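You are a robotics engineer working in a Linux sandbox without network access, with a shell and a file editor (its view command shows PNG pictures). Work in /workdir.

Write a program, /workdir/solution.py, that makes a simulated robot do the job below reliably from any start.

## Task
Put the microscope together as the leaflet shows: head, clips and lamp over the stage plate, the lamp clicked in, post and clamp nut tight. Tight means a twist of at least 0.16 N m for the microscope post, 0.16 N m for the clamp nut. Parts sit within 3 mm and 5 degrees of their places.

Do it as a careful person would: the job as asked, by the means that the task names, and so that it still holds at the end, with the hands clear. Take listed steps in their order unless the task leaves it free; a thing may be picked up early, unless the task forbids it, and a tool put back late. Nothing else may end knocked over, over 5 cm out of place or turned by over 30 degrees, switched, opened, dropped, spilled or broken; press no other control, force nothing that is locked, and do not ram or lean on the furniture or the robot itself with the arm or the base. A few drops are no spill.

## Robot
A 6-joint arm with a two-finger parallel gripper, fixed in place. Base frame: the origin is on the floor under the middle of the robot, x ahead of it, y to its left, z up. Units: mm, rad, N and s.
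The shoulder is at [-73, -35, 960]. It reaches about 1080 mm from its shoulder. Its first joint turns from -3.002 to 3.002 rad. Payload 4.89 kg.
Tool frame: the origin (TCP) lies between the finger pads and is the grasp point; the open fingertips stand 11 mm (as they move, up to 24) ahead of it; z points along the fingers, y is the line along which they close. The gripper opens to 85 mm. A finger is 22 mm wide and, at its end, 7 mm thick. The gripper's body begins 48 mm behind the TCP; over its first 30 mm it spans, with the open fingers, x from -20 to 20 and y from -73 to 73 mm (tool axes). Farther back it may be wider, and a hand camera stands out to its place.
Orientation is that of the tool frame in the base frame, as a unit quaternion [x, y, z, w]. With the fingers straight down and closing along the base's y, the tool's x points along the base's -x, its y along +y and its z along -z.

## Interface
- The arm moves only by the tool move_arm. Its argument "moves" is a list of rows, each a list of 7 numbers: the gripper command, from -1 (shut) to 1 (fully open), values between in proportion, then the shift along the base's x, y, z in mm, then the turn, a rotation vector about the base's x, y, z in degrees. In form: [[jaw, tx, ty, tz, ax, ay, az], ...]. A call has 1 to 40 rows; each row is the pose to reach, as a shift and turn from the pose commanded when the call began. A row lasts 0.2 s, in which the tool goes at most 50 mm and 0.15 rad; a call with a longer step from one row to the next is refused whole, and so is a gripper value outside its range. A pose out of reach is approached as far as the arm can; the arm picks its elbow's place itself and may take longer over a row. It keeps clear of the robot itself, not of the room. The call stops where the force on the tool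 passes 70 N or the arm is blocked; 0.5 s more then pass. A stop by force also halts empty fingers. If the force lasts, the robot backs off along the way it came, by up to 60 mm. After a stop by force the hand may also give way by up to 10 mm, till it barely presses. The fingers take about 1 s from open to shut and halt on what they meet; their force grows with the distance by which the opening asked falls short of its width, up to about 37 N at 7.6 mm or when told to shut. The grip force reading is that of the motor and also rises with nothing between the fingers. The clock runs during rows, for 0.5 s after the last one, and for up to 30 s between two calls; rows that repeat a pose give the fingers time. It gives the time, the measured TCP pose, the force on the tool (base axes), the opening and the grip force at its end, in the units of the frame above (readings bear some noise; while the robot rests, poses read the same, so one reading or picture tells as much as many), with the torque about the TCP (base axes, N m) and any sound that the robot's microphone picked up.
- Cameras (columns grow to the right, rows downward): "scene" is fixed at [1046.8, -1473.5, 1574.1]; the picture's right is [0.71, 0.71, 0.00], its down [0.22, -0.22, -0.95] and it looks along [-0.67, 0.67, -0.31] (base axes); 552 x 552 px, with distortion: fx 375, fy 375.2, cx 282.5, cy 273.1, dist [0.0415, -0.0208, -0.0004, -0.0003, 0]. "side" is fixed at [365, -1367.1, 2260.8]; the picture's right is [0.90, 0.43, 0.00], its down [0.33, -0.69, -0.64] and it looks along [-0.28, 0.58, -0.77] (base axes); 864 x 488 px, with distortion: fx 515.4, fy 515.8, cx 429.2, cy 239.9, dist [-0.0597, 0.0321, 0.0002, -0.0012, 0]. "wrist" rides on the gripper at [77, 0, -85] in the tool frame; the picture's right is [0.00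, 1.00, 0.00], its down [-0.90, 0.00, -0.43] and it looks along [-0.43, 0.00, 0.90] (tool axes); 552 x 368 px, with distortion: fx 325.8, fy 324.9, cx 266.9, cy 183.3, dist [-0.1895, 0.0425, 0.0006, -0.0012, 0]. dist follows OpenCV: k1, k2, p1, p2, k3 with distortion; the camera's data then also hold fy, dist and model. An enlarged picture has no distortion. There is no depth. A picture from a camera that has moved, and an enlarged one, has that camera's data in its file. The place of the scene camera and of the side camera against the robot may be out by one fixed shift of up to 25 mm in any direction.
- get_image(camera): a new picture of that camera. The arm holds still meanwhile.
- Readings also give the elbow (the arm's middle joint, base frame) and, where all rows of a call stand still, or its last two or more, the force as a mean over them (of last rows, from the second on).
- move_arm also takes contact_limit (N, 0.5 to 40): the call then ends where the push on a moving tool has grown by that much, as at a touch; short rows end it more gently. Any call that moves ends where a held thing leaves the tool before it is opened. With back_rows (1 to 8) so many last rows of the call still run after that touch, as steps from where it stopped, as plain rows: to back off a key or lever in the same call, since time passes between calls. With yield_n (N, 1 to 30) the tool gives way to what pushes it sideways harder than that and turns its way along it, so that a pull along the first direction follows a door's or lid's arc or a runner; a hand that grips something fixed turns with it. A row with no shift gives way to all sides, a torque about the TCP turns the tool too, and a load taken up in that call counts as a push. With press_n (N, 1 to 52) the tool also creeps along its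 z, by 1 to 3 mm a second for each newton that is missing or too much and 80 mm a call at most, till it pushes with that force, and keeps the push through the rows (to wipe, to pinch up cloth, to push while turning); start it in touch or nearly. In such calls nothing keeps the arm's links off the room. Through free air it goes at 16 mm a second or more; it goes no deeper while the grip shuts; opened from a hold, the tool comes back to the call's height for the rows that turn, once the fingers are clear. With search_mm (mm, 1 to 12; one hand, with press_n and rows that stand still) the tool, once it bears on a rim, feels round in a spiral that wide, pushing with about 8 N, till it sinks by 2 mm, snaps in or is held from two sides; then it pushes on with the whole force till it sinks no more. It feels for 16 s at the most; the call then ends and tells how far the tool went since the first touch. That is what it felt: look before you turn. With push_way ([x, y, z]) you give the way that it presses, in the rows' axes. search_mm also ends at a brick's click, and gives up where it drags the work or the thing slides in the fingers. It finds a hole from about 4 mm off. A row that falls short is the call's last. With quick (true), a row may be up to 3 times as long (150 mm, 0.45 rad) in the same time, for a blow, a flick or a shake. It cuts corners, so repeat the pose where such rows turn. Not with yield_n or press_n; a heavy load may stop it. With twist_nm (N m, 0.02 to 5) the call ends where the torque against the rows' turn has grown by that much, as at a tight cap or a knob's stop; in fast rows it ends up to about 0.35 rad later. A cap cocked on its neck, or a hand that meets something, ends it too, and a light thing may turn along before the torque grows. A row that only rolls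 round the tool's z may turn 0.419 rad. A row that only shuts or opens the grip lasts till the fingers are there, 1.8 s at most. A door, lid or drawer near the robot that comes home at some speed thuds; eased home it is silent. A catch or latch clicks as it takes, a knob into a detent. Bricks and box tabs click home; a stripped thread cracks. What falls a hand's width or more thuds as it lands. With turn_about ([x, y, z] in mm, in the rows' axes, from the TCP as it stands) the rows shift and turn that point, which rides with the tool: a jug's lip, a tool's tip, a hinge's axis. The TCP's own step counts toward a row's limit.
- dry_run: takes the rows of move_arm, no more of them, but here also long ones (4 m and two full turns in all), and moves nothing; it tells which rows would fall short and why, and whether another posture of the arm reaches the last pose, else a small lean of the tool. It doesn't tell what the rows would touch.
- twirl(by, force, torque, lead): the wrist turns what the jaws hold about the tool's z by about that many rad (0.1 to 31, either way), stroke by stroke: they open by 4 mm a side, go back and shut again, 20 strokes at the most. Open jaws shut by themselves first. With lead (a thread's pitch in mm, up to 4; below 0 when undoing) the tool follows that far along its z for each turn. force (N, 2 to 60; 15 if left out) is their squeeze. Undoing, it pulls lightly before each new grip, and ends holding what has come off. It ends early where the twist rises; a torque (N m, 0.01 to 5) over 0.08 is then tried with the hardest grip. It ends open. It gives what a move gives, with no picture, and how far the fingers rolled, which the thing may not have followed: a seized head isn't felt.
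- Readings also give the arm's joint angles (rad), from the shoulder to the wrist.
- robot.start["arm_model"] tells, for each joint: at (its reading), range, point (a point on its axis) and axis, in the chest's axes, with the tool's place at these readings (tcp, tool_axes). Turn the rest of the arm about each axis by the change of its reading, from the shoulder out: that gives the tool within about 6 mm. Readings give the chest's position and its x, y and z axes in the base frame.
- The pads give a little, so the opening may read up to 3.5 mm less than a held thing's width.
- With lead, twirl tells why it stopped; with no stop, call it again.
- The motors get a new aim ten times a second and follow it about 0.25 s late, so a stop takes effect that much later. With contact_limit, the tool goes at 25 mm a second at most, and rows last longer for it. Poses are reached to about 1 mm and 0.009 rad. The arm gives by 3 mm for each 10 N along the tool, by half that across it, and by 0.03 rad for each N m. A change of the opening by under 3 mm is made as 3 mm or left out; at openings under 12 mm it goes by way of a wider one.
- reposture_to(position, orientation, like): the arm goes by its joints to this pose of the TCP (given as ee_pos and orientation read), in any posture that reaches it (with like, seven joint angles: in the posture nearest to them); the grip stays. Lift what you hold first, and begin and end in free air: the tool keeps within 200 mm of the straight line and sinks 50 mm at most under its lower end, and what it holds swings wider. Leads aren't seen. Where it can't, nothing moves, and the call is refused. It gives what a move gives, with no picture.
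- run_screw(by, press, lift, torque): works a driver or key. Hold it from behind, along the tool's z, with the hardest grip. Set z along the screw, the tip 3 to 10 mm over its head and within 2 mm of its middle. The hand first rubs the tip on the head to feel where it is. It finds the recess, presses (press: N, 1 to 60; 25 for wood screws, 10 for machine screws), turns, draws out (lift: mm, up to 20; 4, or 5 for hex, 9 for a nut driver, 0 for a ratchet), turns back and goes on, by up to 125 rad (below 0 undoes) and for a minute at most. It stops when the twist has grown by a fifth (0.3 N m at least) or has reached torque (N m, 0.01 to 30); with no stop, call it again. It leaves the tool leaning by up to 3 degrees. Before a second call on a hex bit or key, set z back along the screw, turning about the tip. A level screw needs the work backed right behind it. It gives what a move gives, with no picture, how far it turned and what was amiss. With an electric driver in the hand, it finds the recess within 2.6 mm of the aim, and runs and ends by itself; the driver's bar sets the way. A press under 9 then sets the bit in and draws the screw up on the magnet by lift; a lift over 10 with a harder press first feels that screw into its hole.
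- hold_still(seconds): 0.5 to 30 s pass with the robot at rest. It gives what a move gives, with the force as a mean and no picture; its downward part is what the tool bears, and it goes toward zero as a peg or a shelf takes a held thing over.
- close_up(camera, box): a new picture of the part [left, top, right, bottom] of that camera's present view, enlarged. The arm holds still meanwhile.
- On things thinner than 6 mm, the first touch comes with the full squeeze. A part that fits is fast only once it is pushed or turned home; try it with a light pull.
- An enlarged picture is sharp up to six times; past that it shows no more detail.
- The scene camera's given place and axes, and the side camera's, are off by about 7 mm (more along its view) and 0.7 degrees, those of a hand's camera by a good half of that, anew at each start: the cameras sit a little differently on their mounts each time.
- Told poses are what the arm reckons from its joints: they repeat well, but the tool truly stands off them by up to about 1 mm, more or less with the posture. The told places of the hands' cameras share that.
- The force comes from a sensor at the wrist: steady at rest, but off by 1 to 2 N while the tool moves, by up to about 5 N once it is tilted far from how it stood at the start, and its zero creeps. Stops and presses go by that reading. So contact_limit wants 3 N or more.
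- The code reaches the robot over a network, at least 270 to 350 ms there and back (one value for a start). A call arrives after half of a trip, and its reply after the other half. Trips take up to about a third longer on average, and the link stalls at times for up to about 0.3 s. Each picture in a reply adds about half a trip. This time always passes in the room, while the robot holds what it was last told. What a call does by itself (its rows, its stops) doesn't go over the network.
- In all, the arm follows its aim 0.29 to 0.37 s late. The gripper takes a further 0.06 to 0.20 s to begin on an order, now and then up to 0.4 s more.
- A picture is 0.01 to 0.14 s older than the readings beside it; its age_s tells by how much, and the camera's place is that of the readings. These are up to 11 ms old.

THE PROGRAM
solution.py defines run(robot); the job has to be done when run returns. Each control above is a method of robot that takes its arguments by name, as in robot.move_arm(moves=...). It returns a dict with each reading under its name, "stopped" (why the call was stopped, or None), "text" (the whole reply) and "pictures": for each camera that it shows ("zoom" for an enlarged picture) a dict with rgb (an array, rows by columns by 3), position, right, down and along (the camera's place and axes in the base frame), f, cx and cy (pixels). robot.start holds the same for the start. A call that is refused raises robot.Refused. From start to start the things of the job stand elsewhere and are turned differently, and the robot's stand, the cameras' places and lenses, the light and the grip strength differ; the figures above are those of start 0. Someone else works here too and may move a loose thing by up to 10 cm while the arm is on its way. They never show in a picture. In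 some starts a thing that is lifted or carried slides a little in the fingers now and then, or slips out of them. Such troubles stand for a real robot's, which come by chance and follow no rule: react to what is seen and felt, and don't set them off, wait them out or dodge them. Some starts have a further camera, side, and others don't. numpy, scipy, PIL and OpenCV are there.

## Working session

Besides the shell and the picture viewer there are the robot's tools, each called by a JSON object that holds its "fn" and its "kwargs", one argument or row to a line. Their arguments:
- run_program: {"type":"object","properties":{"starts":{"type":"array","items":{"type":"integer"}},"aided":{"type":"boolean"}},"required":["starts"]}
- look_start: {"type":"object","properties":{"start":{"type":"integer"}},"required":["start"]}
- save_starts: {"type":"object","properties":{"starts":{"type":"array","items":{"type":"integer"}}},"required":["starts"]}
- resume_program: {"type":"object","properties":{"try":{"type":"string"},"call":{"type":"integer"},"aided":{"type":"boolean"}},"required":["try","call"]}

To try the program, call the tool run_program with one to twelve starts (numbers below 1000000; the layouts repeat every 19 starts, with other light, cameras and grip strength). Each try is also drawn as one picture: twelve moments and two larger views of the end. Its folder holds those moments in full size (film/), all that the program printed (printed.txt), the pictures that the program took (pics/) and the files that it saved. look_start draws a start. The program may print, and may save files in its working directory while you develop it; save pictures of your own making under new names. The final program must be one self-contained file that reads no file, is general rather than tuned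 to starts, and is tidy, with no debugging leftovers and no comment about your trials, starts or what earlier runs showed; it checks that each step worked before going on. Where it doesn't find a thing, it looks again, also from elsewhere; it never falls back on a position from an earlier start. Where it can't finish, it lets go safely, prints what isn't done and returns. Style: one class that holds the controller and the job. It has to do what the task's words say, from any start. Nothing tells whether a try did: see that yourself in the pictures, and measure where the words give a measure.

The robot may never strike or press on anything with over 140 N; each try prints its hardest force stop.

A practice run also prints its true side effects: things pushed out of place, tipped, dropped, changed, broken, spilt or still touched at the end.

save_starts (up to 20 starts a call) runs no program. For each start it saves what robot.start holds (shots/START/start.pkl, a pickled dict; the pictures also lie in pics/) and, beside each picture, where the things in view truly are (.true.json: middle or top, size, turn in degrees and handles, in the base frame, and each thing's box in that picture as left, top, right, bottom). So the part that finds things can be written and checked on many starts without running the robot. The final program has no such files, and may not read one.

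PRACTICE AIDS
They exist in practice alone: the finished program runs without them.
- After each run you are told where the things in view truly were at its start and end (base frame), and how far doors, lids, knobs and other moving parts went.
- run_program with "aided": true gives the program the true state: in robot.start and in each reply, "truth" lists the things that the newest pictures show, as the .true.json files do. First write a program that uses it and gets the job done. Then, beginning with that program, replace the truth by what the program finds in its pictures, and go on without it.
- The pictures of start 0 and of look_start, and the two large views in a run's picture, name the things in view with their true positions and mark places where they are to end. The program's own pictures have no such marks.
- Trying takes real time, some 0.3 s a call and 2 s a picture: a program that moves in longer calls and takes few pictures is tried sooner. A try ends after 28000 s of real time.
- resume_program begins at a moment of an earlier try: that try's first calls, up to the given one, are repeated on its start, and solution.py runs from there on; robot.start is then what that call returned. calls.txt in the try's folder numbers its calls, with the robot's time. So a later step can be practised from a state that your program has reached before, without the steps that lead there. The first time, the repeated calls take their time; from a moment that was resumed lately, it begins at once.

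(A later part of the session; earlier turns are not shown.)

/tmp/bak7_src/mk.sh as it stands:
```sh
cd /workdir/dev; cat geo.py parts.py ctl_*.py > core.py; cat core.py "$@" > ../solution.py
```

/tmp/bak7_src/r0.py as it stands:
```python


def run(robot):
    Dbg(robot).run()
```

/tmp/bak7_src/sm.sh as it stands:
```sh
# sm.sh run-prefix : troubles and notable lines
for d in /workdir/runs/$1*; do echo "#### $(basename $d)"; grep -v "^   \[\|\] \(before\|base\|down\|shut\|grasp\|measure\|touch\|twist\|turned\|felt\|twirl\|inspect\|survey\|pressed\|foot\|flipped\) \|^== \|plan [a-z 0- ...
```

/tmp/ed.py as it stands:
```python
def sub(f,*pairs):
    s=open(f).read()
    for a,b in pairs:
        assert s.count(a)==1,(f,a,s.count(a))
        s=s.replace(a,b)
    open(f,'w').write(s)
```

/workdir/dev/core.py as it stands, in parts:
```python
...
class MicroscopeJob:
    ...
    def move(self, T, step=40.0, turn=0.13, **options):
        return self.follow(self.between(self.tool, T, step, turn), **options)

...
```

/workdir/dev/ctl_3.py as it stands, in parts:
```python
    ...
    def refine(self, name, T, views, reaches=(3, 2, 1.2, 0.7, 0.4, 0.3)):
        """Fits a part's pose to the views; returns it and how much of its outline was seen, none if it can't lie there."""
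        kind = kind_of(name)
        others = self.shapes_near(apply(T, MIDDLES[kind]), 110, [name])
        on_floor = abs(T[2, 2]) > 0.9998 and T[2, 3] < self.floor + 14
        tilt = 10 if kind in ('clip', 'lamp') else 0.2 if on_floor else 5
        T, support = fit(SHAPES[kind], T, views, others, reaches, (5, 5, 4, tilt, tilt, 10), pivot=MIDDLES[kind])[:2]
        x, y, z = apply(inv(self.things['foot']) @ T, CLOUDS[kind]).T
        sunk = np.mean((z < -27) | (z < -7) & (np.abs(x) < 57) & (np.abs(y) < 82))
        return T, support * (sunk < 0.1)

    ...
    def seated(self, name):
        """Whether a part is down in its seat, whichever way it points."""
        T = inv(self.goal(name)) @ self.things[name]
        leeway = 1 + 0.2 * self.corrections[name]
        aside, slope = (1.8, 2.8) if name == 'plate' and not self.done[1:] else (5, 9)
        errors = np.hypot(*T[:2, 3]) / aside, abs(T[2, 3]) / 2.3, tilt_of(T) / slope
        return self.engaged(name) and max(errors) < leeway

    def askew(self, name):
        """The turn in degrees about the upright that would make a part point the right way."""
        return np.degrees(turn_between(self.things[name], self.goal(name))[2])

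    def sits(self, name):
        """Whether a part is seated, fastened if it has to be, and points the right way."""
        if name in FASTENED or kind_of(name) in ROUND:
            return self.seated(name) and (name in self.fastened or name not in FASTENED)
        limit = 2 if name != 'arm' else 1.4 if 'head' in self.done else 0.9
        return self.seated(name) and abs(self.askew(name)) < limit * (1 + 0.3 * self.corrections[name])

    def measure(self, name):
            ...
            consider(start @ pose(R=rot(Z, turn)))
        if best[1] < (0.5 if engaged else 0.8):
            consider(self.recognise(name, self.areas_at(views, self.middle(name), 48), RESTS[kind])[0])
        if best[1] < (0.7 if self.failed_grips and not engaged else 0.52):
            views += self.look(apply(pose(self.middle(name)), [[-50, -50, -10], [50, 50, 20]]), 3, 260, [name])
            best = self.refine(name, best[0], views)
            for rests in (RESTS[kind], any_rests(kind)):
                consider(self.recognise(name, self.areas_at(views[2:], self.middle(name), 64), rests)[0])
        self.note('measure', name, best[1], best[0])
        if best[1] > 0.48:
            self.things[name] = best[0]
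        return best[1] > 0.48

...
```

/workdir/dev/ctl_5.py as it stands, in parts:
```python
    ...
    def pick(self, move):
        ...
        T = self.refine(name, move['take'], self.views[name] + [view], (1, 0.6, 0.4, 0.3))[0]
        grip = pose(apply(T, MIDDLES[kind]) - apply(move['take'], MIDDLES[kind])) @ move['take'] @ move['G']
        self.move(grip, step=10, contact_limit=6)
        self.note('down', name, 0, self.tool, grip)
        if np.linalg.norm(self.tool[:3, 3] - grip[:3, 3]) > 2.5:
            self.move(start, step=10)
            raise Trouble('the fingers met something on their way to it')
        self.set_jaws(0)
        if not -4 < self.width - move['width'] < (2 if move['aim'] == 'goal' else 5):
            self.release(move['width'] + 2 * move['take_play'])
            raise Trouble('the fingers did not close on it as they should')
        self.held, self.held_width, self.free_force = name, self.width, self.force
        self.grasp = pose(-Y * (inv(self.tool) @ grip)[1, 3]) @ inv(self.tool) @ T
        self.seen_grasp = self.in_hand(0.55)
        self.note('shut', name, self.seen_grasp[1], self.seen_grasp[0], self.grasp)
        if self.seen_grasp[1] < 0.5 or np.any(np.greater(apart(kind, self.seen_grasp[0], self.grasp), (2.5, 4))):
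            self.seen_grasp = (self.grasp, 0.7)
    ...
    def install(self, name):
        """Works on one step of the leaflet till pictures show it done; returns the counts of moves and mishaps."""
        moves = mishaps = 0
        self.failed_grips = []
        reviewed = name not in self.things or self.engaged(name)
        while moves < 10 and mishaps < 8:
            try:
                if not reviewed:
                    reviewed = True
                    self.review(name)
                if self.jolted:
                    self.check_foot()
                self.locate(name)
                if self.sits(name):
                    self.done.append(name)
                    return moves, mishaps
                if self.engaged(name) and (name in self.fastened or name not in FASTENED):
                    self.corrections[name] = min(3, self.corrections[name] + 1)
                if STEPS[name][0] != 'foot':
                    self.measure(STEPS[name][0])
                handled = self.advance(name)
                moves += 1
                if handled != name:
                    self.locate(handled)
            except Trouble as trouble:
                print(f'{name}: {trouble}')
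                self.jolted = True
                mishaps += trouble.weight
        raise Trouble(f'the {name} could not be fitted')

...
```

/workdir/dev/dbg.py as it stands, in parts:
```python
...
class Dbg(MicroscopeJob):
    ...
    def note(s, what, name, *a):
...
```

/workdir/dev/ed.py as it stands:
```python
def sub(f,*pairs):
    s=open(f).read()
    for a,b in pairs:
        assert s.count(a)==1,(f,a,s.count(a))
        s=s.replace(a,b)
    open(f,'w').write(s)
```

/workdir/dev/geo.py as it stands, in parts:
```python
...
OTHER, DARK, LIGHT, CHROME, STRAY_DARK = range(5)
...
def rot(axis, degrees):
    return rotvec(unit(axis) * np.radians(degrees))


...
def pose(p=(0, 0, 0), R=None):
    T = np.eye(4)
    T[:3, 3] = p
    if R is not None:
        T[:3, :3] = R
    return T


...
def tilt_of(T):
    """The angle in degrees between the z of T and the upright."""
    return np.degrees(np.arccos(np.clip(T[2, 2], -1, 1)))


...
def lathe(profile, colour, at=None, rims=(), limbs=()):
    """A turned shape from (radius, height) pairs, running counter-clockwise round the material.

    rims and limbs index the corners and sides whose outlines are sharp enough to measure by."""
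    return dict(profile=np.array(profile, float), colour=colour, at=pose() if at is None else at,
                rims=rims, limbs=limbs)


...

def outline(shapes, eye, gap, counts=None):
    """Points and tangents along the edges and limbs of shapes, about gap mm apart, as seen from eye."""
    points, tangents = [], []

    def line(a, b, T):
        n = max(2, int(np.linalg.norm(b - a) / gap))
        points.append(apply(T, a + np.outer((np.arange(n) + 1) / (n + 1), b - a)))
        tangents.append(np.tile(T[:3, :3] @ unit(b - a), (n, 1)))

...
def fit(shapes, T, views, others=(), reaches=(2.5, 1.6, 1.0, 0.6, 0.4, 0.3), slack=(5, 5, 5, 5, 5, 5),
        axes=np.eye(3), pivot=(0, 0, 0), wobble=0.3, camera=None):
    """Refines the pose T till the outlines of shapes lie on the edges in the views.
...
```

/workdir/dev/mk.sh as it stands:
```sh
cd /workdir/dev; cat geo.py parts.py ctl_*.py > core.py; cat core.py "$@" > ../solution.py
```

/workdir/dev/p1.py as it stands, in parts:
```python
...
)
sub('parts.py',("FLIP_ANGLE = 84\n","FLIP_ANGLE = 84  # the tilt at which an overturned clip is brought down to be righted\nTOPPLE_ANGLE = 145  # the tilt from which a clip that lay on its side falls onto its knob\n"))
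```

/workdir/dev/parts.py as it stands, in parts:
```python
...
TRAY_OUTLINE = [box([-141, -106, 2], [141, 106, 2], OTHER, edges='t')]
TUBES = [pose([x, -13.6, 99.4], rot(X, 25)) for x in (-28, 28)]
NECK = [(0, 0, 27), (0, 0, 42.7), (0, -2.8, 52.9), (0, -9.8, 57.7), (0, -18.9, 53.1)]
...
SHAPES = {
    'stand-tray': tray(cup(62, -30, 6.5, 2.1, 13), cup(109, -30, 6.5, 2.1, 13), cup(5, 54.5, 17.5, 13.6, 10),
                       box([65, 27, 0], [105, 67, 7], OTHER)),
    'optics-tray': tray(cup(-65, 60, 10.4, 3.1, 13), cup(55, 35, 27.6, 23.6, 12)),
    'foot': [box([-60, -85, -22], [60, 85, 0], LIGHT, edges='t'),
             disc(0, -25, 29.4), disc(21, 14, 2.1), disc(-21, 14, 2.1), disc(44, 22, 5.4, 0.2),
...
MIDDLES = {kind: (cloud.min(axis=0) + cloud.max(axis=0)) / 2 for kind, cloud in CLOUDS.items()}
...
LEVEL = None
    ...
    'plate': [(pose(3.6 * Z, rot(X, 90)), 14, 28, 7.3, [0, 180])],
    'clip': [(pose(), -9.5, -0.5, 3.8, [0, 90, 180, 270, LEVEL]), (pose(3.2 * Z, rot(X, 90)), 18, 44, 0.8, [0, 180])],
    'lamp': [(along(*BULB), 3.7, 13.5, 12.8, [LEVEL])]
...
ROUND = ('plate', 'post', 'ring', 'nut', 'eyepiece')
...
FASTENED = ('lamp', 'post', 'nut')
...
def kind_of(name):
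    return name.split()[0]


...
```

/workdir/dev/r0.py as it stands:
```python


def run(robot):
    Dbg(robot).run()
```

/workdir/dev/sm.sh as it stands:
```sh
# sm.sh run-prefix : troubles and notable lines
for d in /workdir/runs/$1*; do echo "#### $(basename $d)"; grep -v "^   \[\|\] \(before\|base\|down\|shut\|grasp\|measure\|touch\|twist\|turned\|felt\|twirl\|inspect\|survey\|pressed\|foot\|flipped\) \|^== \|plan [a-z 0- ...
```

```bash
cd /workdir/dev; mkdir -p bak8; cp geo.py parts.py ctl_*.py bak8/; cat > /tmp/e.py <<'EOF'
from ed import sub
sub('geo.py', ("def outline(shapes, eye, gap, counts=None):", "def outline(shapes, eye, gap):"))
sub('parts.py',
 ("TUBES = [", "NUT_HOLE = [lathe([(4.2, 0.7), (0, 0.7)], DARK, rims=[0])]\nTUBES = ["),
 ("'clip': [(pose(), -9.5, -0.5, 3.8, [0, 90, 180, 270, LEVEL]),", "'clip': [(pose(), -7, -0.5, 12, [0, 90, 180, 270, LEVEL]),"))
sub('ctl_3.py',
 ("""        if name in FASTENED or kind_of(name) in ROUND:
            return self.seated(name) and (name in self.fastened or name not in FASTENED)
        limit = 2 if name != 'arm' else 1.4 if 'head' in self.done else 0.9
        return self.seated(name) and abs(self.askew(name)) < limit * (1 + 0.3 * self.corrections[name])
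""",
"""        if not self.seated(name) or name in FASTENED and name not in self.fastened:
            return False
        limit = {'arm': 1.4 if 'head' in self.done else 0.9, 'lamp': 3.5}.get(name, 2)
        return kind_of(name) in ROUND or abs(self.askew(name)) < limit * (1 + 0.3 * self.corrections[name])
"""),
 ("""        self.note('measure', name, best[1], best[0])
""",
"""        if kind == 'nut' and not engaged and tilt_of(best[0]) < 10:
            overturned = best[0] @ pose(16.5 * Z, rot(X, 180))
            if fit(NUT_HOLE, overturned, views, reaches=(1.2, 0.6), slack=(1, 1, 1, 0.1, 0.1, 0.1))[1] > 0.25:
                best = (self.refine(name, overturned, views)[0], best[1])
        self.note('measure', name, best[1], best[0])
"""),
 ("""        T, support = fit(SHAPES[kind], T, views, others, reaches, (5, 5, 4, tilt, tilt, 10), pivot=MIDDLES[kind])[:2]
""",
"""        slack, axes = (5, 5, 4, tilt, tilt, 10), np.eye(3)
        if kind == 'clip' and abs(T[2, 2]) < 0.02:
            slack, axes = (5, 5, 5, 10, 0.2, 10), T[:3, :3]
        T, support = fit(SHAPES[kind], T, views, others, reaches, slack, axes, pivot=MIDDLES[kind])[:2]
"""))
sub('ctl_5.py',
 ("        if not -4 < self.width - move['width'] < (2 if move['aim'] == 'goal' else 5):",
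  "        least = move['width'] - 4 if move['firm'] else 0.25 * move['width']\n        if not least < self.width < move['width'] + (2 if move['aim'] == 'goal' else 5):"),
 ("while moves < 10 and mishaps < 8:", "while moves < 14 and mishaps < 10:"))
EOF
python3 - <<'EOF'
import sys; sys.path.insert(0,'/workdir/dev')
exec(open('/tmp/e.py').read())
EOF
grep -n "firm" *.py | grep -v "^core\|^a[0-9]" | head; cat r10.py; cat t.py | head -40
```

```text
ctl_4.py:126:                    grip = dict(G=G, width=width, lean=lean, strip=strip, depth=depth, firm=width > 8 and not makeshift)
ctl_4.py:161:            lean += np.array([[np.inf if not grip['firm'] or kind in SCREWED and grip['lean']
ctl_5.py:57:        least = move['width'] - 4 if move['firm'] else 0.25 * move['width']


class Drop(Dbg):
    """Test rig: lets go of each listed part once, somewhere on its way."""
    def arm_drops(s, names):
        s.todrop = list(names); s.seed = int(abs(s.lens['f']) * 1000 + abs(s.tool[0, 3]) * 10 + s.robot.n); return s
    def follow(s, way, settle=2, **o):
        if s.held in s.todrop and not o and len(way) > 7 and settle == 1:
            name = s.held; s.todrop.remove(name); s.seed += 1
            k = int(np.random.default_rng(s.seed).integers(3, min(len(way) - 2, 22)))
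            wide = float(np.clip((s.width + 8) / 42.5 - 1, -0.5, 1))
            rows = [[s.jaw if i < k else wide, *(T[:3, 3] - s.tool[:3, 3]), *np.degrees(turn_between(s.tool, T))] for i, T in enumerate(way[:k + 3])]
            s.held = None
            s.command(s.robot.move_arm, moves=[[float(v) for v in r] for r in rows])
            s.last_seen[name] = apply(s.tool @ s.grasp, MIDDLES[kind_of(name)]); del s.things[name]
            print(f'[{s.robot.n}] DROP {name} row {k}/{len(way)} at {s.last_seen[name]}')
            s.set_jaws(max(60, s.held_width + 10))
            raise Trouble('dropped on purpose')
        return super().follow(way, settle, **o)
    def install(s, name):
        try: return super().install(name)
        except Trouble as e:
            if name in ('plate', 'clip 1', 'clip 2', 'lamp', 'ring', 'nut', 'eyepiece 1'):
                print('GIVEN UP', name, e); s.doubtful.append(name); s.done.append(name)
                s.things.setdefault(name, s.goal(name)); return 0, 0
            raise


def run(robot):
    Drop(robot).arm_drops(['plate', 'clip 1', 'clip 2', 'lamp', 'post', 'ring', 'arm', 'nut', 'head', 'eyepiece 1']).run()
from core import *
import pickle, glob, time
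np.set_printoptions(suppress=True,precision=2,linewidth=200)
class R: start=pickle.load(open('/workdir/shots/0/start.pkl','rb'))
def job(): return MicroscopeJob(R)
def ld(j,f,err=False):
    d=pickle.load(open(f,'rb')); j.tool=pose(d['p'],d['R']); j.width=d['w']
    if err: j.camera_error=d['err']
    v=MicroscopeJob.make_view(j,d['pic']); v['rgb']=d['pic']['rgb']; v['ee']=j.tool; v['name']=f.split('/')[-1][:-4]; v['truth']=d.get('truth'); return v
def draw(view,shapes,others=[],sc=1,gap=1.5,im=None,col=(255,0,0)):
    im=cv2.resize(view['rgb'],None,fx=sc,fy=sc,interpolation=cv2.INTER_CUBIC) if im is None else im[::-1,::-1].copy()
    if shapes:
        P,uv,n=seen_edges(view,shapes,others,gap)
        for u in uv: cv2.circle(im,tuple(np.round(((u+.5)*sc-.5)*16).astype(int)),9,col,-1,cv2.LINE_AA,4)
    return im[::-1,::-1]
def sheet(ims,out='/workdir/pics/m1.png',n=3,sc=1):
    H=max(i.shape[0] for i in ims);W=max(i.shape[1] for i in ims)
    M=np.zeros((H*((len(ims)+n-1)//n),W*n,3),np.uint8)
    for k,i in enumerate(ims): M[k//n*H:k//n*H+i.shape[0],k%n*W:k%n*W+i.shape[1]]=i
    cv2.imwrite(out,cv2.resize(M[...,::-1],None,fx=sc,fy=sc,interpolation=cv2.INTER_AREA))
def lab(im,t):
    im=im.copy(); cv2.putText(im,str(t),(4,18),0,0.6,(255,255,0),2); return im
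def yaw(T): return np.degrees(np.arctan2(T[1,0],T[0,0]))
FOOT={0:(286,696),1:(251,661),11:(251,661),2:(357,555),3:(357,555),4:(357,626),7:(357,626),5:(322,661),10:(322,661),14:(322,661),6:(545,290),8:(322,590),9:(322,732),12:(251,590),15:(251,590),13:(286,555),16:(595,340)}
def true_foot(n): n%=19; return pose([*FOOT[n],762],rot(Z,-90 if n in (6,16) else -45))
import json
def truth(n):
    out=[]
    for f in glob.glob(f'/workdir/shots/{n%19}/pics/*.true.json'):
        for x in json.load(open(f))['things']:
            if not any(o['name']==x['name'] and o['centre']==x['centre'] for o in out): out.append(x)
    return out
def cal(j,n,run='008'):
    j.camera_error=pose()
    vs=[ld(j,f) for f in sorted(glob.glob(f'/workdir/runs/{run}_start{n}/v*_F.pkl'))]
    T,s,cam,sh=fit(SHAPES['foot'],true_foot(n),vs,reaches=(12,8,5,3,2,1.2,.8,.5,.3,.3),slack=(20,20,20,.01,.01,5),camera=pose())
    j.camera_error=cam; j.foot=T
    return T
def views(j,n,tag,run='008'): return [ld(j,f) for f in sorted(glob.glob(f'/workdir/runs/{run}_start{n}/v*_{tag}.pkl'))]
def setup(j,n,run='008'):
```

```bash
cd /workdir; grep -h "shut" runs/04[23]*/log.txt | awk '{n=$3; w=$NF; sub("w=","",w); print n, w}' | sort -k1,1 -k2,2n | awk '{a[$1]=a[$1]" "$2} END {for(k in a) print k, a[k]}' | cut -c1-400
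```

```text
clip  0.0 0.0 0.0 0.0 0.0 0.0 0.0 0.0 0.0 1.1 1.2 1.2 1.2 1.3 1.3 3.5 3.6 3.8 3.9 3.9 4.0 4.0 4.1 4.1 11.8 11.8 11.8 11.8 11.8 11.8 11.8 11.8 12.0 12.0 12.0 12.0 12.0 12.0 12.0 12.0 12.0 12.0 12.0 12.0 12.0 12.0 12.0 12.0 12.0 12.0 12.0 12.0 12.0 12.0 12.0 12.0 12.0 12.0 12.0 12.0 12.0 12.0 12.0 12.0 12.2 12.2 12.2 12.2 12.2 12.2 12.2 12.2
nut  28.8 28.8 28.8 28.8 28.8 29.1 29.1 29.1 29.1 29.1 29.2 29.2 29.4 29.4 29.4 29.5 29.6 29.6 29.7 29.7 29.7 29.7 30.0 30.0 30.0 30.0 30.0 30.0 30.0 30.1 30.1
plate  56.7 56.8 56.9 57.1 57.3 57.4 57.6 57.6 57.6 57.6 57.7 57.7 57.9 58.0 58.0 58.0 58.0 58.1
ring  34.8 34.8 34.8 35.1 35.2 35.2 35.5 35.5 35.5 35.5 35.6 35.7 35.8 35.9 36.0 36.0 36.0 36.0
eyepiece  28.3 28.3 28.3 28.3 28.3 28.5 28.5 28.5 28.5 28.8 28.8 28.8 28.8 28.8 28.8 28.8 28.8 28.8 28.8 28.8 28.8 28.9 28.9 28.9 28.9 28.9
arm  35.9 35.9 66.8 66.8 66.8 66.8 66.8 66.8 66.8 66.8 66.8 66.8 66.9 66.9 66.9 66.9 66.9 66.9 66.9 66.9 66.9 67.0 67.0 67.3
lamp  17.6 17.6 17.6 17.6 17.6 17.6 17.6 17.6 17.7 17.7 17.7 17.7 17.7 17.8 17.8 17.8 17.8 17.9 17.9 17.9 17.9 17.9 17.9 17.9 17.9 17.9 17.9 17.9 17.9 17.9 17.9 17.9 18.0 18.0 18.0 18.0 18.1 18.1
post  19.5 19.5 19.5 19.5 19.6 19.6 19.6 19.8 19.8 19.9 19.9 20.0 20.0 20.0 20.0 20.0 20.0 20.0 20.0 20.1 20.1 20.1 25.5 25.6 25.6 25.6 25.6 25.6
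head  28.8 28.9 29.2 29.2 49.9 49.9 49.9 49.9 49.9 49.9 49.9 49.9 50.0 50.0 50.1 50.1 50.1 50.1 50.1 50.1 50.1 50.4 52.8
```

```bash
cd /workdir/dev; sh mk.sh dbg.py r0.py; python3 -c "import core" && echo ok; df -h /workdir | tail -1; du -sh /workdir/runs
```

```text
ok
/dev/vda        252G   15G   67G  18% /
13G	/workdir/runs
```

{"fn": "run_program", "kwargs": {
  "starts": [200,201,202,203,204,205,206,207,208,209,210,211]
}}

```text
start 200: the program ran to its end; ended at 1223 s after 453 calls; force stops 0; side effects: none; picture: runs/044_start200/film.png
truly, at the start (base frame, mm): round stage plate middle [230.0, 788.0, 754.0], turned -45.0 degrees; stage clip middle [147.0, 738.0, 758.0], turned -45.0 degrees; stage clip middle [180.0, 706.0, 758.0], turned -45.0 degrees; stop ring middle [131.0, 803.0, 750.0], turned -45.0 degrees; focus arm middle [85.0, 877.0, 764.0], turned -45.0 degrees; microscope head middle [540.0, 462.0, 797.0], turned -45.0 degrees; eyepiece middle [378.0, 499.0, 766.0], turned -45.0 degrees; eyepiece middle [397.0, 457.0, 766.0], turned -39.0 degrees; microscope post middle [180.0, 852.0, 811.0], turned -45.0 degrees; clamp nut middle [91.0, 762.0, 753.0], turned -45.0 degrees
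truly, at the end (base frame, mm): round stage plate middle [304.0, 643.0, 762.0], turned -98.0 degrees; stage clip middle [304.0, 672.0, 763.0], turned -45.0 degrees; stage clip middle [334.0, 642.0, 763.0], turned -45.0 degrees; stop ring middle [363.0, 702.0, 842.0], turned -66.0 degrees; focus arm middle [330.0, 669.0, 868.0], turned -45.0 degrees; microscope head middle [304.0, 643.0, 889.0], turned -45.0 degrees; eyepiece middle [314.0, 613.0, 937.0], turned -36.0 degrees; eyepiece middle [275.0, 653.0, 937.0], turned -73.0 degrees; spot lamp middle [359.0, 645.0, 788.0], turned -46.0 degrees; microscope post middle [363.0, 702.0, 833.0], turned -60.0 degrees; clamp nut middle [363.0, 702.0, 897.0], turned -179.0 degrees; microscope foot middle [322.0, 660.0, 759.0], turned -45.0 degrees; microscope leaflet middle [518.0, 869.0, 873.0], turned -37.0 degrees; blue parts tray middle [477.0, 477.0, 748.0], turned -45.0 degrees; blue parts tray middle [138.0, 817.0, 748.0], turned -45.0 degrees
The microscope is assembled.

start 201: the program ran to its end; ended at 1309 s after 463 calls; force stops 0; side effects: none; picture: runs/044_start201/film.png
truly, at the start (base frame, mm): round stage plate middle [159.0, 788.0, 754.0], turned -45.0 degrees; stage clip middle [69.0, 769.0, 752.0], turned -39.0 degrees; stage clip middle [109.0, 706.0, 758.0], turned -45.0 degrees; stop ring middle [78.0, 808.0, 750.0], turned -128.0 degrees; focus arm middle [14.0, 877.0, 764.0], turned -45.0 degrees; microscope head middle [473.0, 476.0, 797.0], turned -48.0 degrees; eyepiece middle [314.0, 521.0, 766.0], turned -48.0 degrees; eyepiece middle [381.0, 418.0, 766.0], turned -66.0 degrees; spot lamp middle [363.0, 525.0, 752.0], turned -147.0 degrees; microscope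 post middle [110.0, 852.0, 811.0], turned -45.0 degrees; clamp nut middle [39.0, 773.0, 753.0], turned -69.0 degrees; microscope foot middle [251.0, 661.0, 759.0], turned -45.0 degrees; blue parts tray middle [67.0, 817.0, 748.0], turned -45.0 degrees; blue parts tray middle [411.0, 495.0, 748.0], turned -48.0 degrees
truly, at the end (base frame, mm): round stage plate middle [233.0, 644.0, 762.0], turned -82.0 degrees; stage clip middle [262.0, 643.0, 763.0], turned -46.0 degrees; stage clip middle [233.0, 672.0, 763.0], turned -45.0 degrees; stop ring middle [292.0, 702.0, 842.0], turned -155.0 degrees; focus arm middle [259.0, 669.0, 868.0], turned -45.0 degrees; microscope head middle [233.0, 643.0, 889.0], turned -45.0 degrees; eyepiece middle [243.0, 614.0, 937.0], turned -65.0 degrees; eyepiece middle [203.0, 653.0, 937.0], turned -63.0 degrees; spot lamp middle [287.0, 645.0, 788.0], turned -45.0 degrees; microscope post middle [292.0, 702.0, 833.0], turned -55.0 degrees; clamp nut middle [292.0, 702.0, 897.0], turned 154.0 degrees; microscope foot middle [251.0, 661.0, 759.0], turned -45.0 degrees; microscope leaflet middle [434.0, 885.0, 873.0], turned -50.0 degrees; blue parts tray middle [68.0, 816.0, 748.0], turned -45.0 degrees; blue parts tray middle [411.0, 495.0, 748.0], turned -48.0 degrees
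truly, parts that move: brown mailer front wall turns from 90 (shut) to 0 (open) degrees: 0 at the start, 0 to 0 on the way, 0 at the end
The microscope is assembled.

start 202: the program ran to its end; ended at 1264 s after 450 calls; force stops 0; side effects: none; picture: runs/044_start202/film.png
truly, at the start (base frame, mm): round stage plate middle [159.0, 718.0, 754.0], turned -45.0 degrees; stage clip middle [76.0, 668.0, 758.0], turned -45.0 degrees; stop ring middle [60.0, 732.0, 750.0], turned -45.0 degrees; focus arm middle [14.0, 806.0, 764.0], turned -45.0 degrees; microscope head middle [434.0, 334.0, 797.0], turned -95.0 degrees; eyepiece middle [307.0, 384.0, 766.0], turned -31.0 degrees; eyepiece middle [381.0, 433.0, 766.0], turned -146.0 degrees; spot lamp middle [515.0, 416.0, 752.0], turned 54.0 degrees; microscope post middle [110.0, 781.0, 811.0], turned -45.0 degrees; clamp nut middle [20.0, 692.0, 753.0], turned -45.0 degrees
truly, at the end (base frame, mm): round stage plate middle [234.0, 573.0, 762.0], turned -83.0 degrees; stage clip middle [233.0, 602.0, 763.0], turned -46.0 degrees; stage clip middle [262.0, 572.0, 763.0], turned -46.0 degrees; stop ring middle [292.0, 631.0, 842.0], turned -89.0 degrees; focus arm middle [259.0, 598.0, 868.0], turned -45.0 degrees; microscope head middle [234.0, 572.0, 889.0], turned -45.0 degrees; eyepiece middle [204.0, 582.0, 937.0], turned -29.0 degrees; eyepiece middle [243.0, 543.0, 937.0], turned -142.0 degrees; spot lamp middle [287.0, 574.0, 788.0], turned -45.0 degrees; microscope post middle [292.0, 631.0, 833.0], turned -40.0 degrees; clamp nut middle [292.0, 631.0, 897.0], turned -165.0 degrees; microscope foot middle [251.0, 590.0, 759.0], turned -45.0 degrees; microscope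 leaflet middle [475.0, 764.0, 873.0], turned -44.0 degrees; blue parts tray middle [67.0, 746.0, 748.0], turned -45.0 degrees; blue parts tray middle [408.0, 387.0, 748.0], turned -31.0 degrees
The microscope is assembled.

start 203: the program ran to its end; ended at 1269 s after 440 calls; force stops 0; side effects: none; picture: runs/044_start203/film.png
truly, at the start (base frame, mm): round stage plate middle [207.0, 697.0, 754.0], turned -43.0 degrees; stage clip middle [126.0, 643.0, 758.0], turned -43.0 degrees; stage clip middle [160.0, 612.0, 758.0], turned -43.0 degrees; stop ring middle [107.0, 707.0, 750.0], turned -43.0 degrees; focus arm middle [58.0, 779.0, 764.0], turned -43.0 degrees; microscope head middle [465.0, 290.0, 797.0], turned 13.0 degrees; eyepiece middle [373.0, 422.0, 766.0], turned -58.0 degrees; spot lamp middle [440.0, 445.0, 752.0], turned -149.0 degrees; microscope post middle [155.0, 758.0, 811.0], turned -43.0 degrees; clamp nut middle [69.0, 665.0, 753.0], turned -43.0 degrees; blue parts tray middle [114.0, 721.0, 748.0], turned -43.0 degrees; microscope foot middle [286.0, 555.0, 759.0], turned -45.0 degrees
truly, at the end (base frame, mm): round stage plate middle [268.0, 538.0, 762.0], turned -57.0 degrees; stage clip middle [268.0, 566.0, 763.0], turned -45.0 degrees; stage clip middle [297.0, 537.0, 763.0], turned -46.0 degrees; stop ring middle [327.0, 596.0, 842.0], turned -62.0 degrees; focus arm middle [294.0, 563.0, 868.0], turned -46.0 degrees; microscope head middle [268.0, 537.0, 889.0], turned -45.0 degrees; eyepiece middle [239.0, 547.0, 937.0], turned -51.0 degrees; eyepiece middle [278.0, 508.0, 937.0], turned 82.0 degrees; spot lamp middle [323.0, 539.0, 788.0], turned -45.0 degrees; microscope post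 middle [327.0, 596.0, 833.0], turned -47.0 degrees; clamp nut middle [327.0, 596.0, 897.0], turned -171.0 degrees; microscope foot middle [286.0, 555.0, 759.0], turned -45.0 degrees; microscope leaflet middle [497.0, 717.0, 873.0], turned -47.0 degrees; blue parts tray middle [114.0, 721.0, 748.0], turned -43.0 degrees; blue parts tray middle [465.0, 379.0, 748.0], turned -58.0 degrees
The microscope is assembled.

start 204: the program ran to its end; ended at 1155 s after 415 calls; force stops 0; side effects: none; picture: runs/044_start204/film.png
truly, at the start (base frame, mm): round stage plate middle [230.0, 788.0, 754.0], turned -45.0 degrees; stage clip middle [147.0, 738.0, 758.0], turned -45.0 degrees; stage clip middle [180.0, 706.0, 758.0], turned -45.0 degrees; stop ring middle [131.0, 803.0, 750.0], turned -45.0 degrees; focus arm middle [85.0, 877.0, 764.0], turned -45.0 degrees; microscope head middle [513.0, 513.0, 797.0], turned -143.0 degrees; eyepiece middle [373.0, 490.0, 766.0], turned -47.0 degrees; eyepiece middle [430.0, 468.0, 766.0], turned 81.0 degrees; spot lamp middle [486.0, 374.0, 752.0], turned 155.0 degrees; microscope post middle [180.0, 852.0, 811.0], turned -45.0 degrees; clamp nut middle [91.0, 762.0, 753.0], turned -45.0 degrees; microscope foot middle [322.0, 661.0, 759.0], turned -45.0 degrees; blue parts tray middle [138.0, 817.0, 748.0], turned -45.0 degrees; blue parts tray middle [471.0, 465.0, 748.0], turned -47.0 degrees
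truly, at the end (base frame, mm): round stage plate middle [304.0, 643.0, 762.0], turned -83.0 degrees; stage clip middle [303.0, 672.0, 763.0], turned -45.0 degrees; stage clip middle [333.0, 642.0, 763.0], turned -45.0 degrees; stop ring middle [363.0, 702.0, 842.0], turned -85.0 degrees; focus arm middle [330.0, 669.0, 868.0], turned -45.0 degrees; microscope head middle [304.0, 643.0, 889.0], turned -46.0 degrees; eyepiece middle [275.0, 654.0, 937.0], turned -49.0 degrees; eyepiece middle [313.0, 613.0, 937.0], turned 84.0 degrees; spot lamp middle [358.0, 645.0, 788.0], turned -48.0 degrees; microscope post middle [363.0, 702.0, 833.0], turned -66.0 degrees; clamp nut middle [363.0, 702.0, 897.0], turned -162.0 degrees; microscope foot middle [322.0, 661.0, 759.0], turned -45.0 degrees; microscope leaflet middle [497.0, 861.0, 873.0], turned -31.0 degrees; blue parts tray middle [138.0, 817.0, 748.0], turned -45.0 degrees; blue parts tray middle [471.0, 465.0, 748.0], turned -47.0 degrees
The microscope is assembled.

start 205: the program ran to its end; ended at 1267 s after 445 calls; force stops 0; side effects: none; picture: runs/044_start205/film.png
truly, at the start (base frame, mm): round stage plate middle [159.0, 718.0, 754.0], turned -45.0 degrees; stage clip middle [109.0, 635.0, 758.0], turned -45.0 degrees; stop ring middle [67.0, 747.0, 750.0], turned 75.0 degrees; focus arm middle [14.0, 806.0, 764.0], turned -45.0 degrees; microscope head middle [486.0, 395.0, 797.0], turned -50.0 degrees; eyepiece middle [328.0, 446.0, 766.0], turned -50.0 degrees; eyepiece middle [417.0, 333.0, 766.0], turned 82.0 degrees; spot lamp middle [355.0, 386.0, 752.0], turned -175.0 degrees; microscope post middle [110.0, 781.0, 811.0], turned -45.0 degrees; clamp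 nut middle [20.0, 692.0, 753.0], turned -45.0 degrees; blue parts tray middle [425.0, 416.0, 748.0], turned -50.0 degrees
truly, at the end (base frame, mm): round stage plate middle [234.0, 573.0, 762.0], turned -83.0 degrees; stage clip middle [262.0, 572.0, 763.0], turned -45.0 degrees; stage clip middle [233.0, 602.0, 763.0], turned -45.0 degrees; stop ring middle [292.0, 631.0, 842.0], turned 37.0 degrees; focus arm middle [259.0, 598.0, 868.0], turned -45.0 degrees; microscope head middle [233.0, 573.0, 889.0], turned -45.0 degrees; eyepiece middle [203.0, 582.0, 937.0], turned -46.0 degrees; eyepiece middle [243.0, 543.0, 937.0], turned 101.0 degrees; spot lamp middle [287.0, 574.0, 788.0], turned -46.0 degrees; microscope post middle [292.0, 631.0, 833.0], turned -54.0 degrees; clamp nut middle [292.0, 631.0, 897.0], turned -176.0 degrees; microscope foot middle [251.0, 590.0, 759.0], turned -45.0 degrees; microscope leaflet middle [481.0, 774.0, 873.0], turned -34.0 degrees; blue parts tray middle [67.0, 746.0, 748.0], turned -45.0 degrees; blue parts tray middle [424.0, 416.0, 748.0], turned -50.0 degrees
The microscope is assembled.

start 206: the program ran to its end; ended at 1311 s after 467 calls; force stops 0; side effects: none; picture: runs/044_start206/film.png
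truly, at the start (base frame, mm): round stage plate middle [620.0, 495.0, 754.0], turned -90.0 degrees; stage clip middle [534.0, 518.0, 758.0], turned -73.0 degrees; stage clip middle [526.0, 472.0, 758.0], turned -90.0 degrees; stop ring middle [560.0, 575.0, 750.0], turned -90.0 degrees; focus arm middle [579.0, 660.0, 764.0], turned -90.0 degrees; microscope head middle [599.0, 42.0, 797.0], turned -100.0 degrees; eyepiece middle [535.0, 195.0, 766.0], turned -100.0 degrees; eyepiece middle [505.0, 41.0, 766.0], turned -12.0 degrees; spot lamp middle [647.0, 107.0, 753.0], turned -106.0 degrees; microscope post middle [630.0, 575.0, 811.0], turned -90.0 degrees; clamp nut middle [503.0, 575.0, 753.0], turned -90.0 degrees; blue parts tray middle [575.0, 580.0, 748.0], turned -90.0 degrees; microscope foot middle [595.0, 340.0, 759.0], turned -90.0 degrees
truly, at the end (base frame, mm): round stage plate middle [574.0, 337.0, 762.0], turned -101.0 degrees; stage clip middle [594.0, 316.0, 763.0], turned -90.0 degrees; stage clip middle [594.0, 358.0, 763.0], turned -90.0 degrees; stop ring middle [657.0, 336.0, 842.0], turned -116.0 degrees; focus arm middle [610.0, 336.0, 868.0], turned -90.0 degrees; microscope head middle [574.0, 336.0, 889.0], turned -90.0 degrees; eyepiece middle [560.0, 364.0, 937.0], turned -101.0 degrees; eyepiece middle [560.0, 308.0, 937.0], turned -4.0 degrees; spot lamp middle [613.0, 300.0, 788.0], turned -91.0 degrees; microscope post middle [657.0, 336.0, 833.0], turned -108.0 degrees; clamp nut middle [657.0, 336.0, 897.0], turned 128.0 degrees; microscope foot middle [599.0, 337.0, 759.0], turned -91.0 degrees; microscope leaflet middle [874.0, 289.0, 873.0], turned -108.0 degrees; blue parts tray middle [575.0, 580.0, 748.0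], turned -90.0 degrees; blue parts tray middle [575.0, 102.0, 748.0], turned -100.0 degrees
The microscope is assembled.

start 207: the program ran to its end; ended at 1313 s after 446 calls; force stops 0; side effects: none; picture: runs/044_start207/film.png
truly, at the start (base frame, mm): round stage plate middle [200.0, 831.0, 754.0], turned -48.0 degrees; stage clip middle [115.0, 785.0, 758.0], turned -48.0 degrees; stage clip middle [146.0, 751.0, 758.0], turned -48.0 degrees; stop ring middle [102.0, 850.0, 750.0], turned -48.0 degrees; focus arm middle [60.0, 927.0, 764.0], turned -48.0 degrees; microscope head middle [501.0, 493.0, 797.0], turned -32.0 degrees; eyepiece middle [335.0, 492.0, 766.0], turned -32.0 degrees; eyepiece middle [416.0, 502.0, 766.0], turned -141.0 degrees; spot lamp middle [466.0, 431.0, 752.0], turned 79.0 degrees; microscope post middle [154.0, 897.0, 811.0], turned -48.0 degrees; clamp nut middle [60.0, 812.0, 753.0], turned -48.0 degrees
truly, at the end (base frame, mm): round stage plate middle [269.0, 679.0, 762.0], turned -66.0 degrees; stage clip middle [298.0, 678.0, 763.0], turned -45.0 degrees; stage clip middle [268.0, 708.0, 763.0], turned -45.0 degrees; stop ring middle [328.0, 737.0, 842.0], turned -69.0 degrees; focus arm middle [295.0, 704.0, 868.0], turned -44.0 degrees; microscope head middle [269.0, 678.0, 889.0], turned -44.0 degrees; eyepiece middle [239.0, 687.0, 937.0], turned -24.0 degrees; eyepiece middle [279.0, 648.0, 937.0], turned -116.0 degrees; spot lamp middle [323.0, 680.0, 788.0], turned -46.0 degrees; microscope post middle [328.0, 737.0, 833.0], turned -72.0 degrees; clamp nut middle [328.0, 737.0, 897.0], turned -160.0 degrees; microscope foot middle [287.0, 696.0, 759.0], turned -45.0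 degrees; microscope leaflet middle [446.0, 925.0, 873.0], turned -46.0 degrees; blue parts tray middle [110.0, 864.0, 748.0], turned -48.0 degrees; blue parts tray middle [436.0, 497.0, 748.0], turned -33.0 degrees
The microscope is assembled.

start 208: the program ran to its end; ended at 1199 s after 416 calls; force stops 0; side effects: none; picture: runs/044_start208/film.png
truly, at the start (base frame, mm): round stage plate middle [187.0, 751.0, 754.0], turned -42.0 degrees; stage clip middle [107.0, 697.0, 758.0], turned -42.0 degrees; stage clip middle [141.0, 666.0, 758.0], turned -42.0 degrees; stop ring middle [89.0, 788.0, 750.0], turned -130.0 degrees; focus arm middle [38.0, 832.0, 764.0], turned -42.0 degrees; microscope head middle [450.0, 365.0, 797.0], turned 147.0 degrees; eyepiece middle [320.0, 457.0, 766.0], turned -50.0 degrees; eyepiece middle [336.0, 408.0, 766.0], turned -61.0 degrees; spot lamp middle [440.0, 471.0, 752.0], turned 109.0 degrees; microscope post middle [134.0, 813.0, 811.0], turned -42.0 degrees; clamp nut middle [75.0, 737.0, 753.0], turned 131.0 degrees
truly, at the end (base frame, mm): round stage plate middle [269.0, 608.0, 762.0], turned -68.0 degrees; stage clip middle [268.0, 638.0, 763.0], turned -46.0 degrees; stage clip middle [298.0, 607.0, 763.0], turned -46.0 degrees; stop ring middle [328.0, 666.0, 842.0], turned -158.0 degrees; focus arm middle [295.0, 633.0, 868.0], turned -45.0 degrees; microscope head middle [269.0, 608.0, 889.0], turned -45.0 degrees; eyepiece middle [239.0, 618.0, 937.0], turned -56.0 degrees; eyepiece middle [279.0, 578.0, 937.0], turned -54.0 degrees; spot lamp middle [323.0, 610.0, 788.0], turned -46.0 degrees; microscope post middle [328.0, 667.0, 833.0], turned -56.0 degrees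; clamp nut middle [328.0, 667.0, 897.0], turned -19.0 degrees; microscope foot middle [286.0, 626.0, 759.0], turned -45.0 degrees; microscope leaflet middle [493.0, 830.0, 873.0], turned -31.0 degrees; blue parts tray middle [94.0, 775.0, 748.0], turned -42.0 degrees; blue parts tray middle [417.0, 428.0, 748.0], turned -50.0 degrees
The microscope is assembled.

start 209: the program ran to its end; ended at 1254 s after 440 calls; force stops 0; side effects: none; picture: runs/044_start209/film.png
truly, at the start (base frame, mm): round stage plate middle [187.0, 823.0, 754.0], turned -47.0 degrees; stage clip middle [103.0, 776.0, 758.0], turned -47.0 degrees; stage clip middle [134.0, 742.0, 758.0], turned -47.0 degrees; stop ring middle [89.0, 841.0, 750.0], turned -47.0 degrees; focus arm middle [46.0, 917.0, 764.0], turned -47.0 degrees; microscope head middle [438.0, 439.0, 797.0], turned -87.0 degrees; eyepiece middle [350.0, 553.0, 766.0], turned -46.0 degrees; eyepiece middle [395.0, 506.0, 766.0], turned -46.0 degrees; spot lamp middle [421.0, 542.0, 752.0], turned -84.0 degrees; microscope post middle [140.0, 888.0, 811.0], turned -47.0 degrees; clamp nut middle [47.0, 802.0, 753.0], turned -47.0 degrees
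truly, at the end (base frame, mm): round stage plate middle [269.0, 679.0, 762.0], turned -57.0 degrees; stage clip middle [268.0, 707.0, 763.0], turned -45.0 degrees; stage clip middle [298.0, 678.0, 763.0], turned -45.0 degrees; stop ring middle [328.0, 737.0, 842.0], turned -59.0 degrees; focus arm middle [295.0, 704.0, 868.0], turned -45.0 degrees; microscope head middle [270.0, 678.0, 889.0], turned -45.0 degrees; eyepiece middle [240.0, 688.0, 937.0], turned -36.0 degrees; eyepiece middle [279.0, 648.0, 937.0], turned 24.0 degrees; spot lamp middle [323.0, 680.0, 788.0], turned -46.0 degrees; microscope post middle [328.0, 737.0, 833.0], turned -67.0 degrees; clamp nut middle [328.0, 737.0, 897.0], turned -170.0 degrees; microscope foot middle [287.0, 696.0, 759.0], turned -45.0 degrees; microscope leaflet middle [502.0, 890.0, 873.0], turned -49.0 degrees; blue parts tray middle [96.0, 855.0, 748.0], turned -47.0 degrees; blue parts tray middle [448.0, 530.0, 748.0], turned -46.0 degrees
The microscope is assembled.

start 210: the program ran to its end; ended at 1196 s after 417 calls; force stops 0; side effects: none; picture: runs/044_start210/film.png
truly, at the start (base frame, mm): round stage plate middle [163.0, 791.0, 754.0], turned -49.0 degrees; stage clip middle [53.0, 727.0, 749.0], turned -11.0 degrees; stop ring middle [65.0, 813.0, 750.0], turned -49.0 degrees; focus arm middle [25.0, 890.0, 764.0], turned -49.0 degrees; microscope head middle [479.0, 458.0, 797.0], turned -53.0 degrees; eyepiece middle [324.0, 515.0, 766.0], turned -53.0 degrees; eyepiece middle [393.0, 401.0, 766.0], turned -138.0 degrees; spot lamp middle [446.0, 542.0, 752.0], turned -92.0 degrees; microscope post middle [118.0, 858.0, 811.0], turned -49.0 degrees; clamp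 nut middle [22.0, 776.0, 753.0], turned -49.0 degrees
truly, at the end (base frame, mm): round stage plate middle [233.0, 644.0, 762.0], turned -62.0 degrees; stage clip middle [262.0, 643.0, 763.0], turned -45.0 degrees; stage clip middle [232.0, 672.0, 763.0], turned -44.0 degrees; stop ring middle [292.0, 702.0, 842.0], turned -60.0 degrees; focus arm middle [259.0, 669.0, 868.0], turned -44.0 degrees; microscope head middle [234.0, 643.0, 889.0], turned -45.0 degrees; eyepiece middle [204.0, 653.0, 937.0], turned -47.0 degrees; eyepiece middle [244.0, 613.0, 937.0], turned -135.0 degrees; spot lamp middle [287.0, 645.0, 788.0], turned -44.0 degrees; microscope post middle [292.0, 702.0, 833.0], turned -67.0 degrees; clamp nut middle [292.0, 702.0, 897.0], turned -158.0 degrees; microscope foot middle [251.0, 661.0, 759.0], turned -45.0 degrees; microscope leaflet middle [485.0, 807.0, 873.0], turned -45.0 degrees; blue parts tray middle [73.0, 827.0, 748.0], turned -49.0 degrees; blue parts tray middle [419.0, 481.0, 748.0], turned -53.0 degrees
truly, parts that move: brown mailer front wall turns from 90 (shut) to 0 (open) degrees: 0 at the start, 0 to 0 on the way, 0 at the end
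The microscope is assembled.

start 211: the program ran to its end; ended at 1440 s after 508 calls; force stops 0; side effects: none; picture: runs/044_start211/film.png
truly, at the start (base frame, mm): round stage plate middle [265.0, 682.0, 754.0], turned -45.0 degrees; stage clip middle [215.0, 600.0, 758.0], turned -45.0 degrees; stop ring middle [166.0, 696.0, 750.0], turned -45.0 degrees; focus arm middle [120.0, 771.0, 764.0], turned -45.0 degrees; microscope head middle [570.0, 419.0, 797.0], turned -170.0 degrees; eyepiece middle [418.0, 393.0, 766.0], turned -44.0 degrees; eyepiece middle [539.0, 313.0, 766.0], turned 71.0 degrees; spot lamp middle [501.0, 462.0, 783.0], turned -44.0 degrees; microscope post middle [216.0, 746.0, 811.0], turned -45.0 degrees; clamp nut middle [126.0, 656.0, 753.0], turned -45.0 degrees; microscope foot middle [357.0, 555.0, 759.0], turned -45.0 degrees; blue parts tray middle [517.0, 374.0, 748.0], turned -44.0 degrees; blue parts tray middle [173.0, 711.0, 748.0], turned -45.0 degrees; microscope leaflet middle [584.0, 747.0, 873.0], turned -48.0 degrees
truly, at the end (base frame, mm): round stage plate middle [339.0, 538.0, 762.0], turned -107.0 degrees; stage clip middle [339.0, 566.0, 763.0], turned -45.0 degrees; stage clip middle [368.0, 537.0, 763.0], turned -46.0 degrees; stop ring middle [398.0, 596.0, 842.0], turned -87.0 degrees; focus arm middle [365.0, 563.0, 868.0], turned -46.0 degrees; microscope head middle [339.0, 537.0, 889.0], turned -44.0 degrees; eyepiece middle [309.0, 547.0, 937.0], turned -34.0 degrees; eyepiece middle [349.0, 508.0, 937.0], turned 98.0 degrees; spot lamp middle [393.0, 539.0, 788.0], turned -45.0 degrees; microscope post middle [398.0, 596.0, 833.0], turned 16.0 degrees; clamp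 nut middle [398.0, 596.0, 897.0], turned 166.0 degrees; microscope foot middle [357.0, 555.0, 759.0], turned -45.0 degrees; blue parts tray middle [173.0, 711.0, 748.0], turned -45.0 degrees; microscope leaflet middle [584.0, 747.0, 873.0], turned -48.0 degrees
truly, parts that move: brown mailer front wall turns from 90 (shut) to 0 (open) degrees: 0 at the start, 0 to 0 on the way, 0 at the end
The microscope is assembled.
```

```bash
cd /workdir/dev; sh sm.sh 044 8 | cut -c1-170
```

```text
#### 044_start200
[134] plan lamp holder cost 7.1 lean (32 60) w 18 held 5.0 play 3.5 6
The microscope is assembled.
plate[32] clip1[61] clip2[85] lamp[128] post[189] ring[243] arm[267] nut[291] arm[332] head[350] arm[386] eyepiece1[390] eyepiece2[418] 
#### 044_start201
[88] plan nut floor cost 2.3 lean (0 0) w 30 held 8.0 play 6 6
[109] plan clip 2 flip cost 4.0 lean (41 44) w 12 held 9.5 play 6 6
[154] plan eyepiece 2 floor cost 1.0 lean (0 0) w 29 held 19.0 play 6 6
[175] plan lamp floor cost 1.5 lean (0 1) w 18 held 20.0 play 6 6
The microscope is assembled.
plate[30] clip1[54] clip2[78] lamp[144] post[230] ring[268] arm[292] nut[316] arm[358] head[362] arm[398] eyepiece1[402] eyepiece2[428] 
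#### 044_start202
[109] plan lamp floor cost 1.5 lean (1 0) w 18 held 20.0 play 6 6
[126] plan lamp holder cost 5.1 lean (38 53) w 18 held 7.0 play 6 6
The microscope is assembled.
plate[31] clip1[55] clip2[79] lamp[103] post[176] ring[230] arm[259] nut[288] arm[329] head[347] arm[383] eyepiece1[387] eyepiece2[415] 
#### 044_start203
[108] plan lamp floor cost 1.6 lean (0 2) w 18 held 16.0 play 6 6
The microscope is assembled.
plate[30] clip1[54] clip2[78] lamp[102] post[163] ring[217] arm[241] nut[265] arm[306] head[324] lamp[360] arm[364] eyepiece1[368] eyepiece2[396] 
#### 044_start204
The microscope is assembled.
plate[30] clip1[54] clip2[78] lamp[102] post[141] ring[195] arm[219] nut[243] arm[290] head[308] lamp[344] arm[348] eyepiece1[352] eyepiece2[380] 
#### 044_start205
[84] plan clip 2 flip cost 4.0 lean (34 51) w 12 held 9.5 play 6 6
[125] plan lamp floor cost 1.4 lean (1 0) w 18 held 16.0 play 6 6
The microscope is assembled.
plate[30] clip1[54] clip2[78] lamp[119] post[181] ring[235] arm[259] nut[283] arm[324] head[342] arm[378] eyepiece1[382] eyepiece2[410] 
#### 044_start206
[112] plan head floor cost 1.2 lean (0 0) w 50 held 26.0 play 6 6
[133] plan lamp floor cost 1.3 lean (5 8) w 18 held 20.0 play 6 6
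nut: it has been moved
[304] search nut 0.74  at [518.  517.6 753.5] tilt 0
The microscope is assembled.
plate[30] clip1[54] clip2[78] lamp[102] post[184] ring[229] arm[253] nut[277] arm[342] head[360] plate[396] arm[400] eyepiece1[404] eyepiece2[432] 
#### 044_start207
[121] plan eyepiece 2 floor cost 1.0 lean (0 0) w 29 held 19.0 play 6 6
[142] plan lamp holder cost 6.6 lean (54 38) w 18 held 7.0 play 3.5 6
[343] review eyepiece 1 0.14 [-0.7 -0.2  0.6] [-0.  0.  0.] at [334.9 492.7 767. ] tilt 0
The microscope is assembled.
plate[30] clip1[59] clip2[83] lamp[107] post[197] ring[232] arm[256] nut[299] arm[337] head[341] arm[381] eyepiece1[385] eyepiece2[411] 
#### 044_start208
[110] plan lamp floor cost 1.4 lean (2 0) w 18 held 16.0 play 6 6
[162] review nut 0.05 [ 1.2 -0.3 -0.2] [-0.  0.  0.] at [ 76.  734.9 754. ] tilt 0
The microscope is assembled.
plate[32] clip1[56] clip2[80] lamp[104] post[160] ring[211] arm[235] nut[259] arm[295] head[313] arm[349] eyepiece1[353] eyepiece2[381] 
#### 044_start209
[112] plan eyepiece 2 floor cost 1.2 lean (0 0) w 29 held 19.0 play 6 6
The microscope is assembled.
plate[30] clip1[54] clip2[78] lamp[102] post[171] ring[225] arm[254] nut[283] arm[321] head[339] arm[375] eyepiece1[379] eyepiece2[405] 
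#### 044_start210
[113] plan lamp floor cost 3.4 lean (15 15) w 18 held 12.0 play 3.5 6
The microscope is assembled.
plate[35] clip1[59] clip2[83] lamp[107] post[169] ring[209] arm[233] nut[257] arm[296] head[314] arm[350] eyepiece1[354] eyepiece2[382] 
#### 044_start211
[118] search lamp 0.06  at [342.6 538.  768.9] tilt 96
[124] search lamp 0.07  at [341.5 537.3 768.7] tilt 95
[130] search lamp 0.09  at [ 90.4 488.7 799.3] tilt 1
[136] search lamp 0.0
[142] search lamp 0.31  at [500.2 462.6 781.8] tilt 2
post: it slipped out of the fingers
[204] search post 0.36  at [263.6 703.8 752.9] tilt 90
[214] plan post floor cost 3.3 lean (48 45) w 20 held 24.0 play 6 6
   [193] w=0.0 F=[-0.7  0.   0.1] stopped in row 7: the held thing left the tool; the commanded pose is now the measured one
plate[30] clip1[54] clip2[78] lamp[102] post[179] ring[287] arm[311] nut[335] arm[374] head[392] lamp[433] arm[437] eyepiece1[441] eyepiece2[469] clip1[503] 
```

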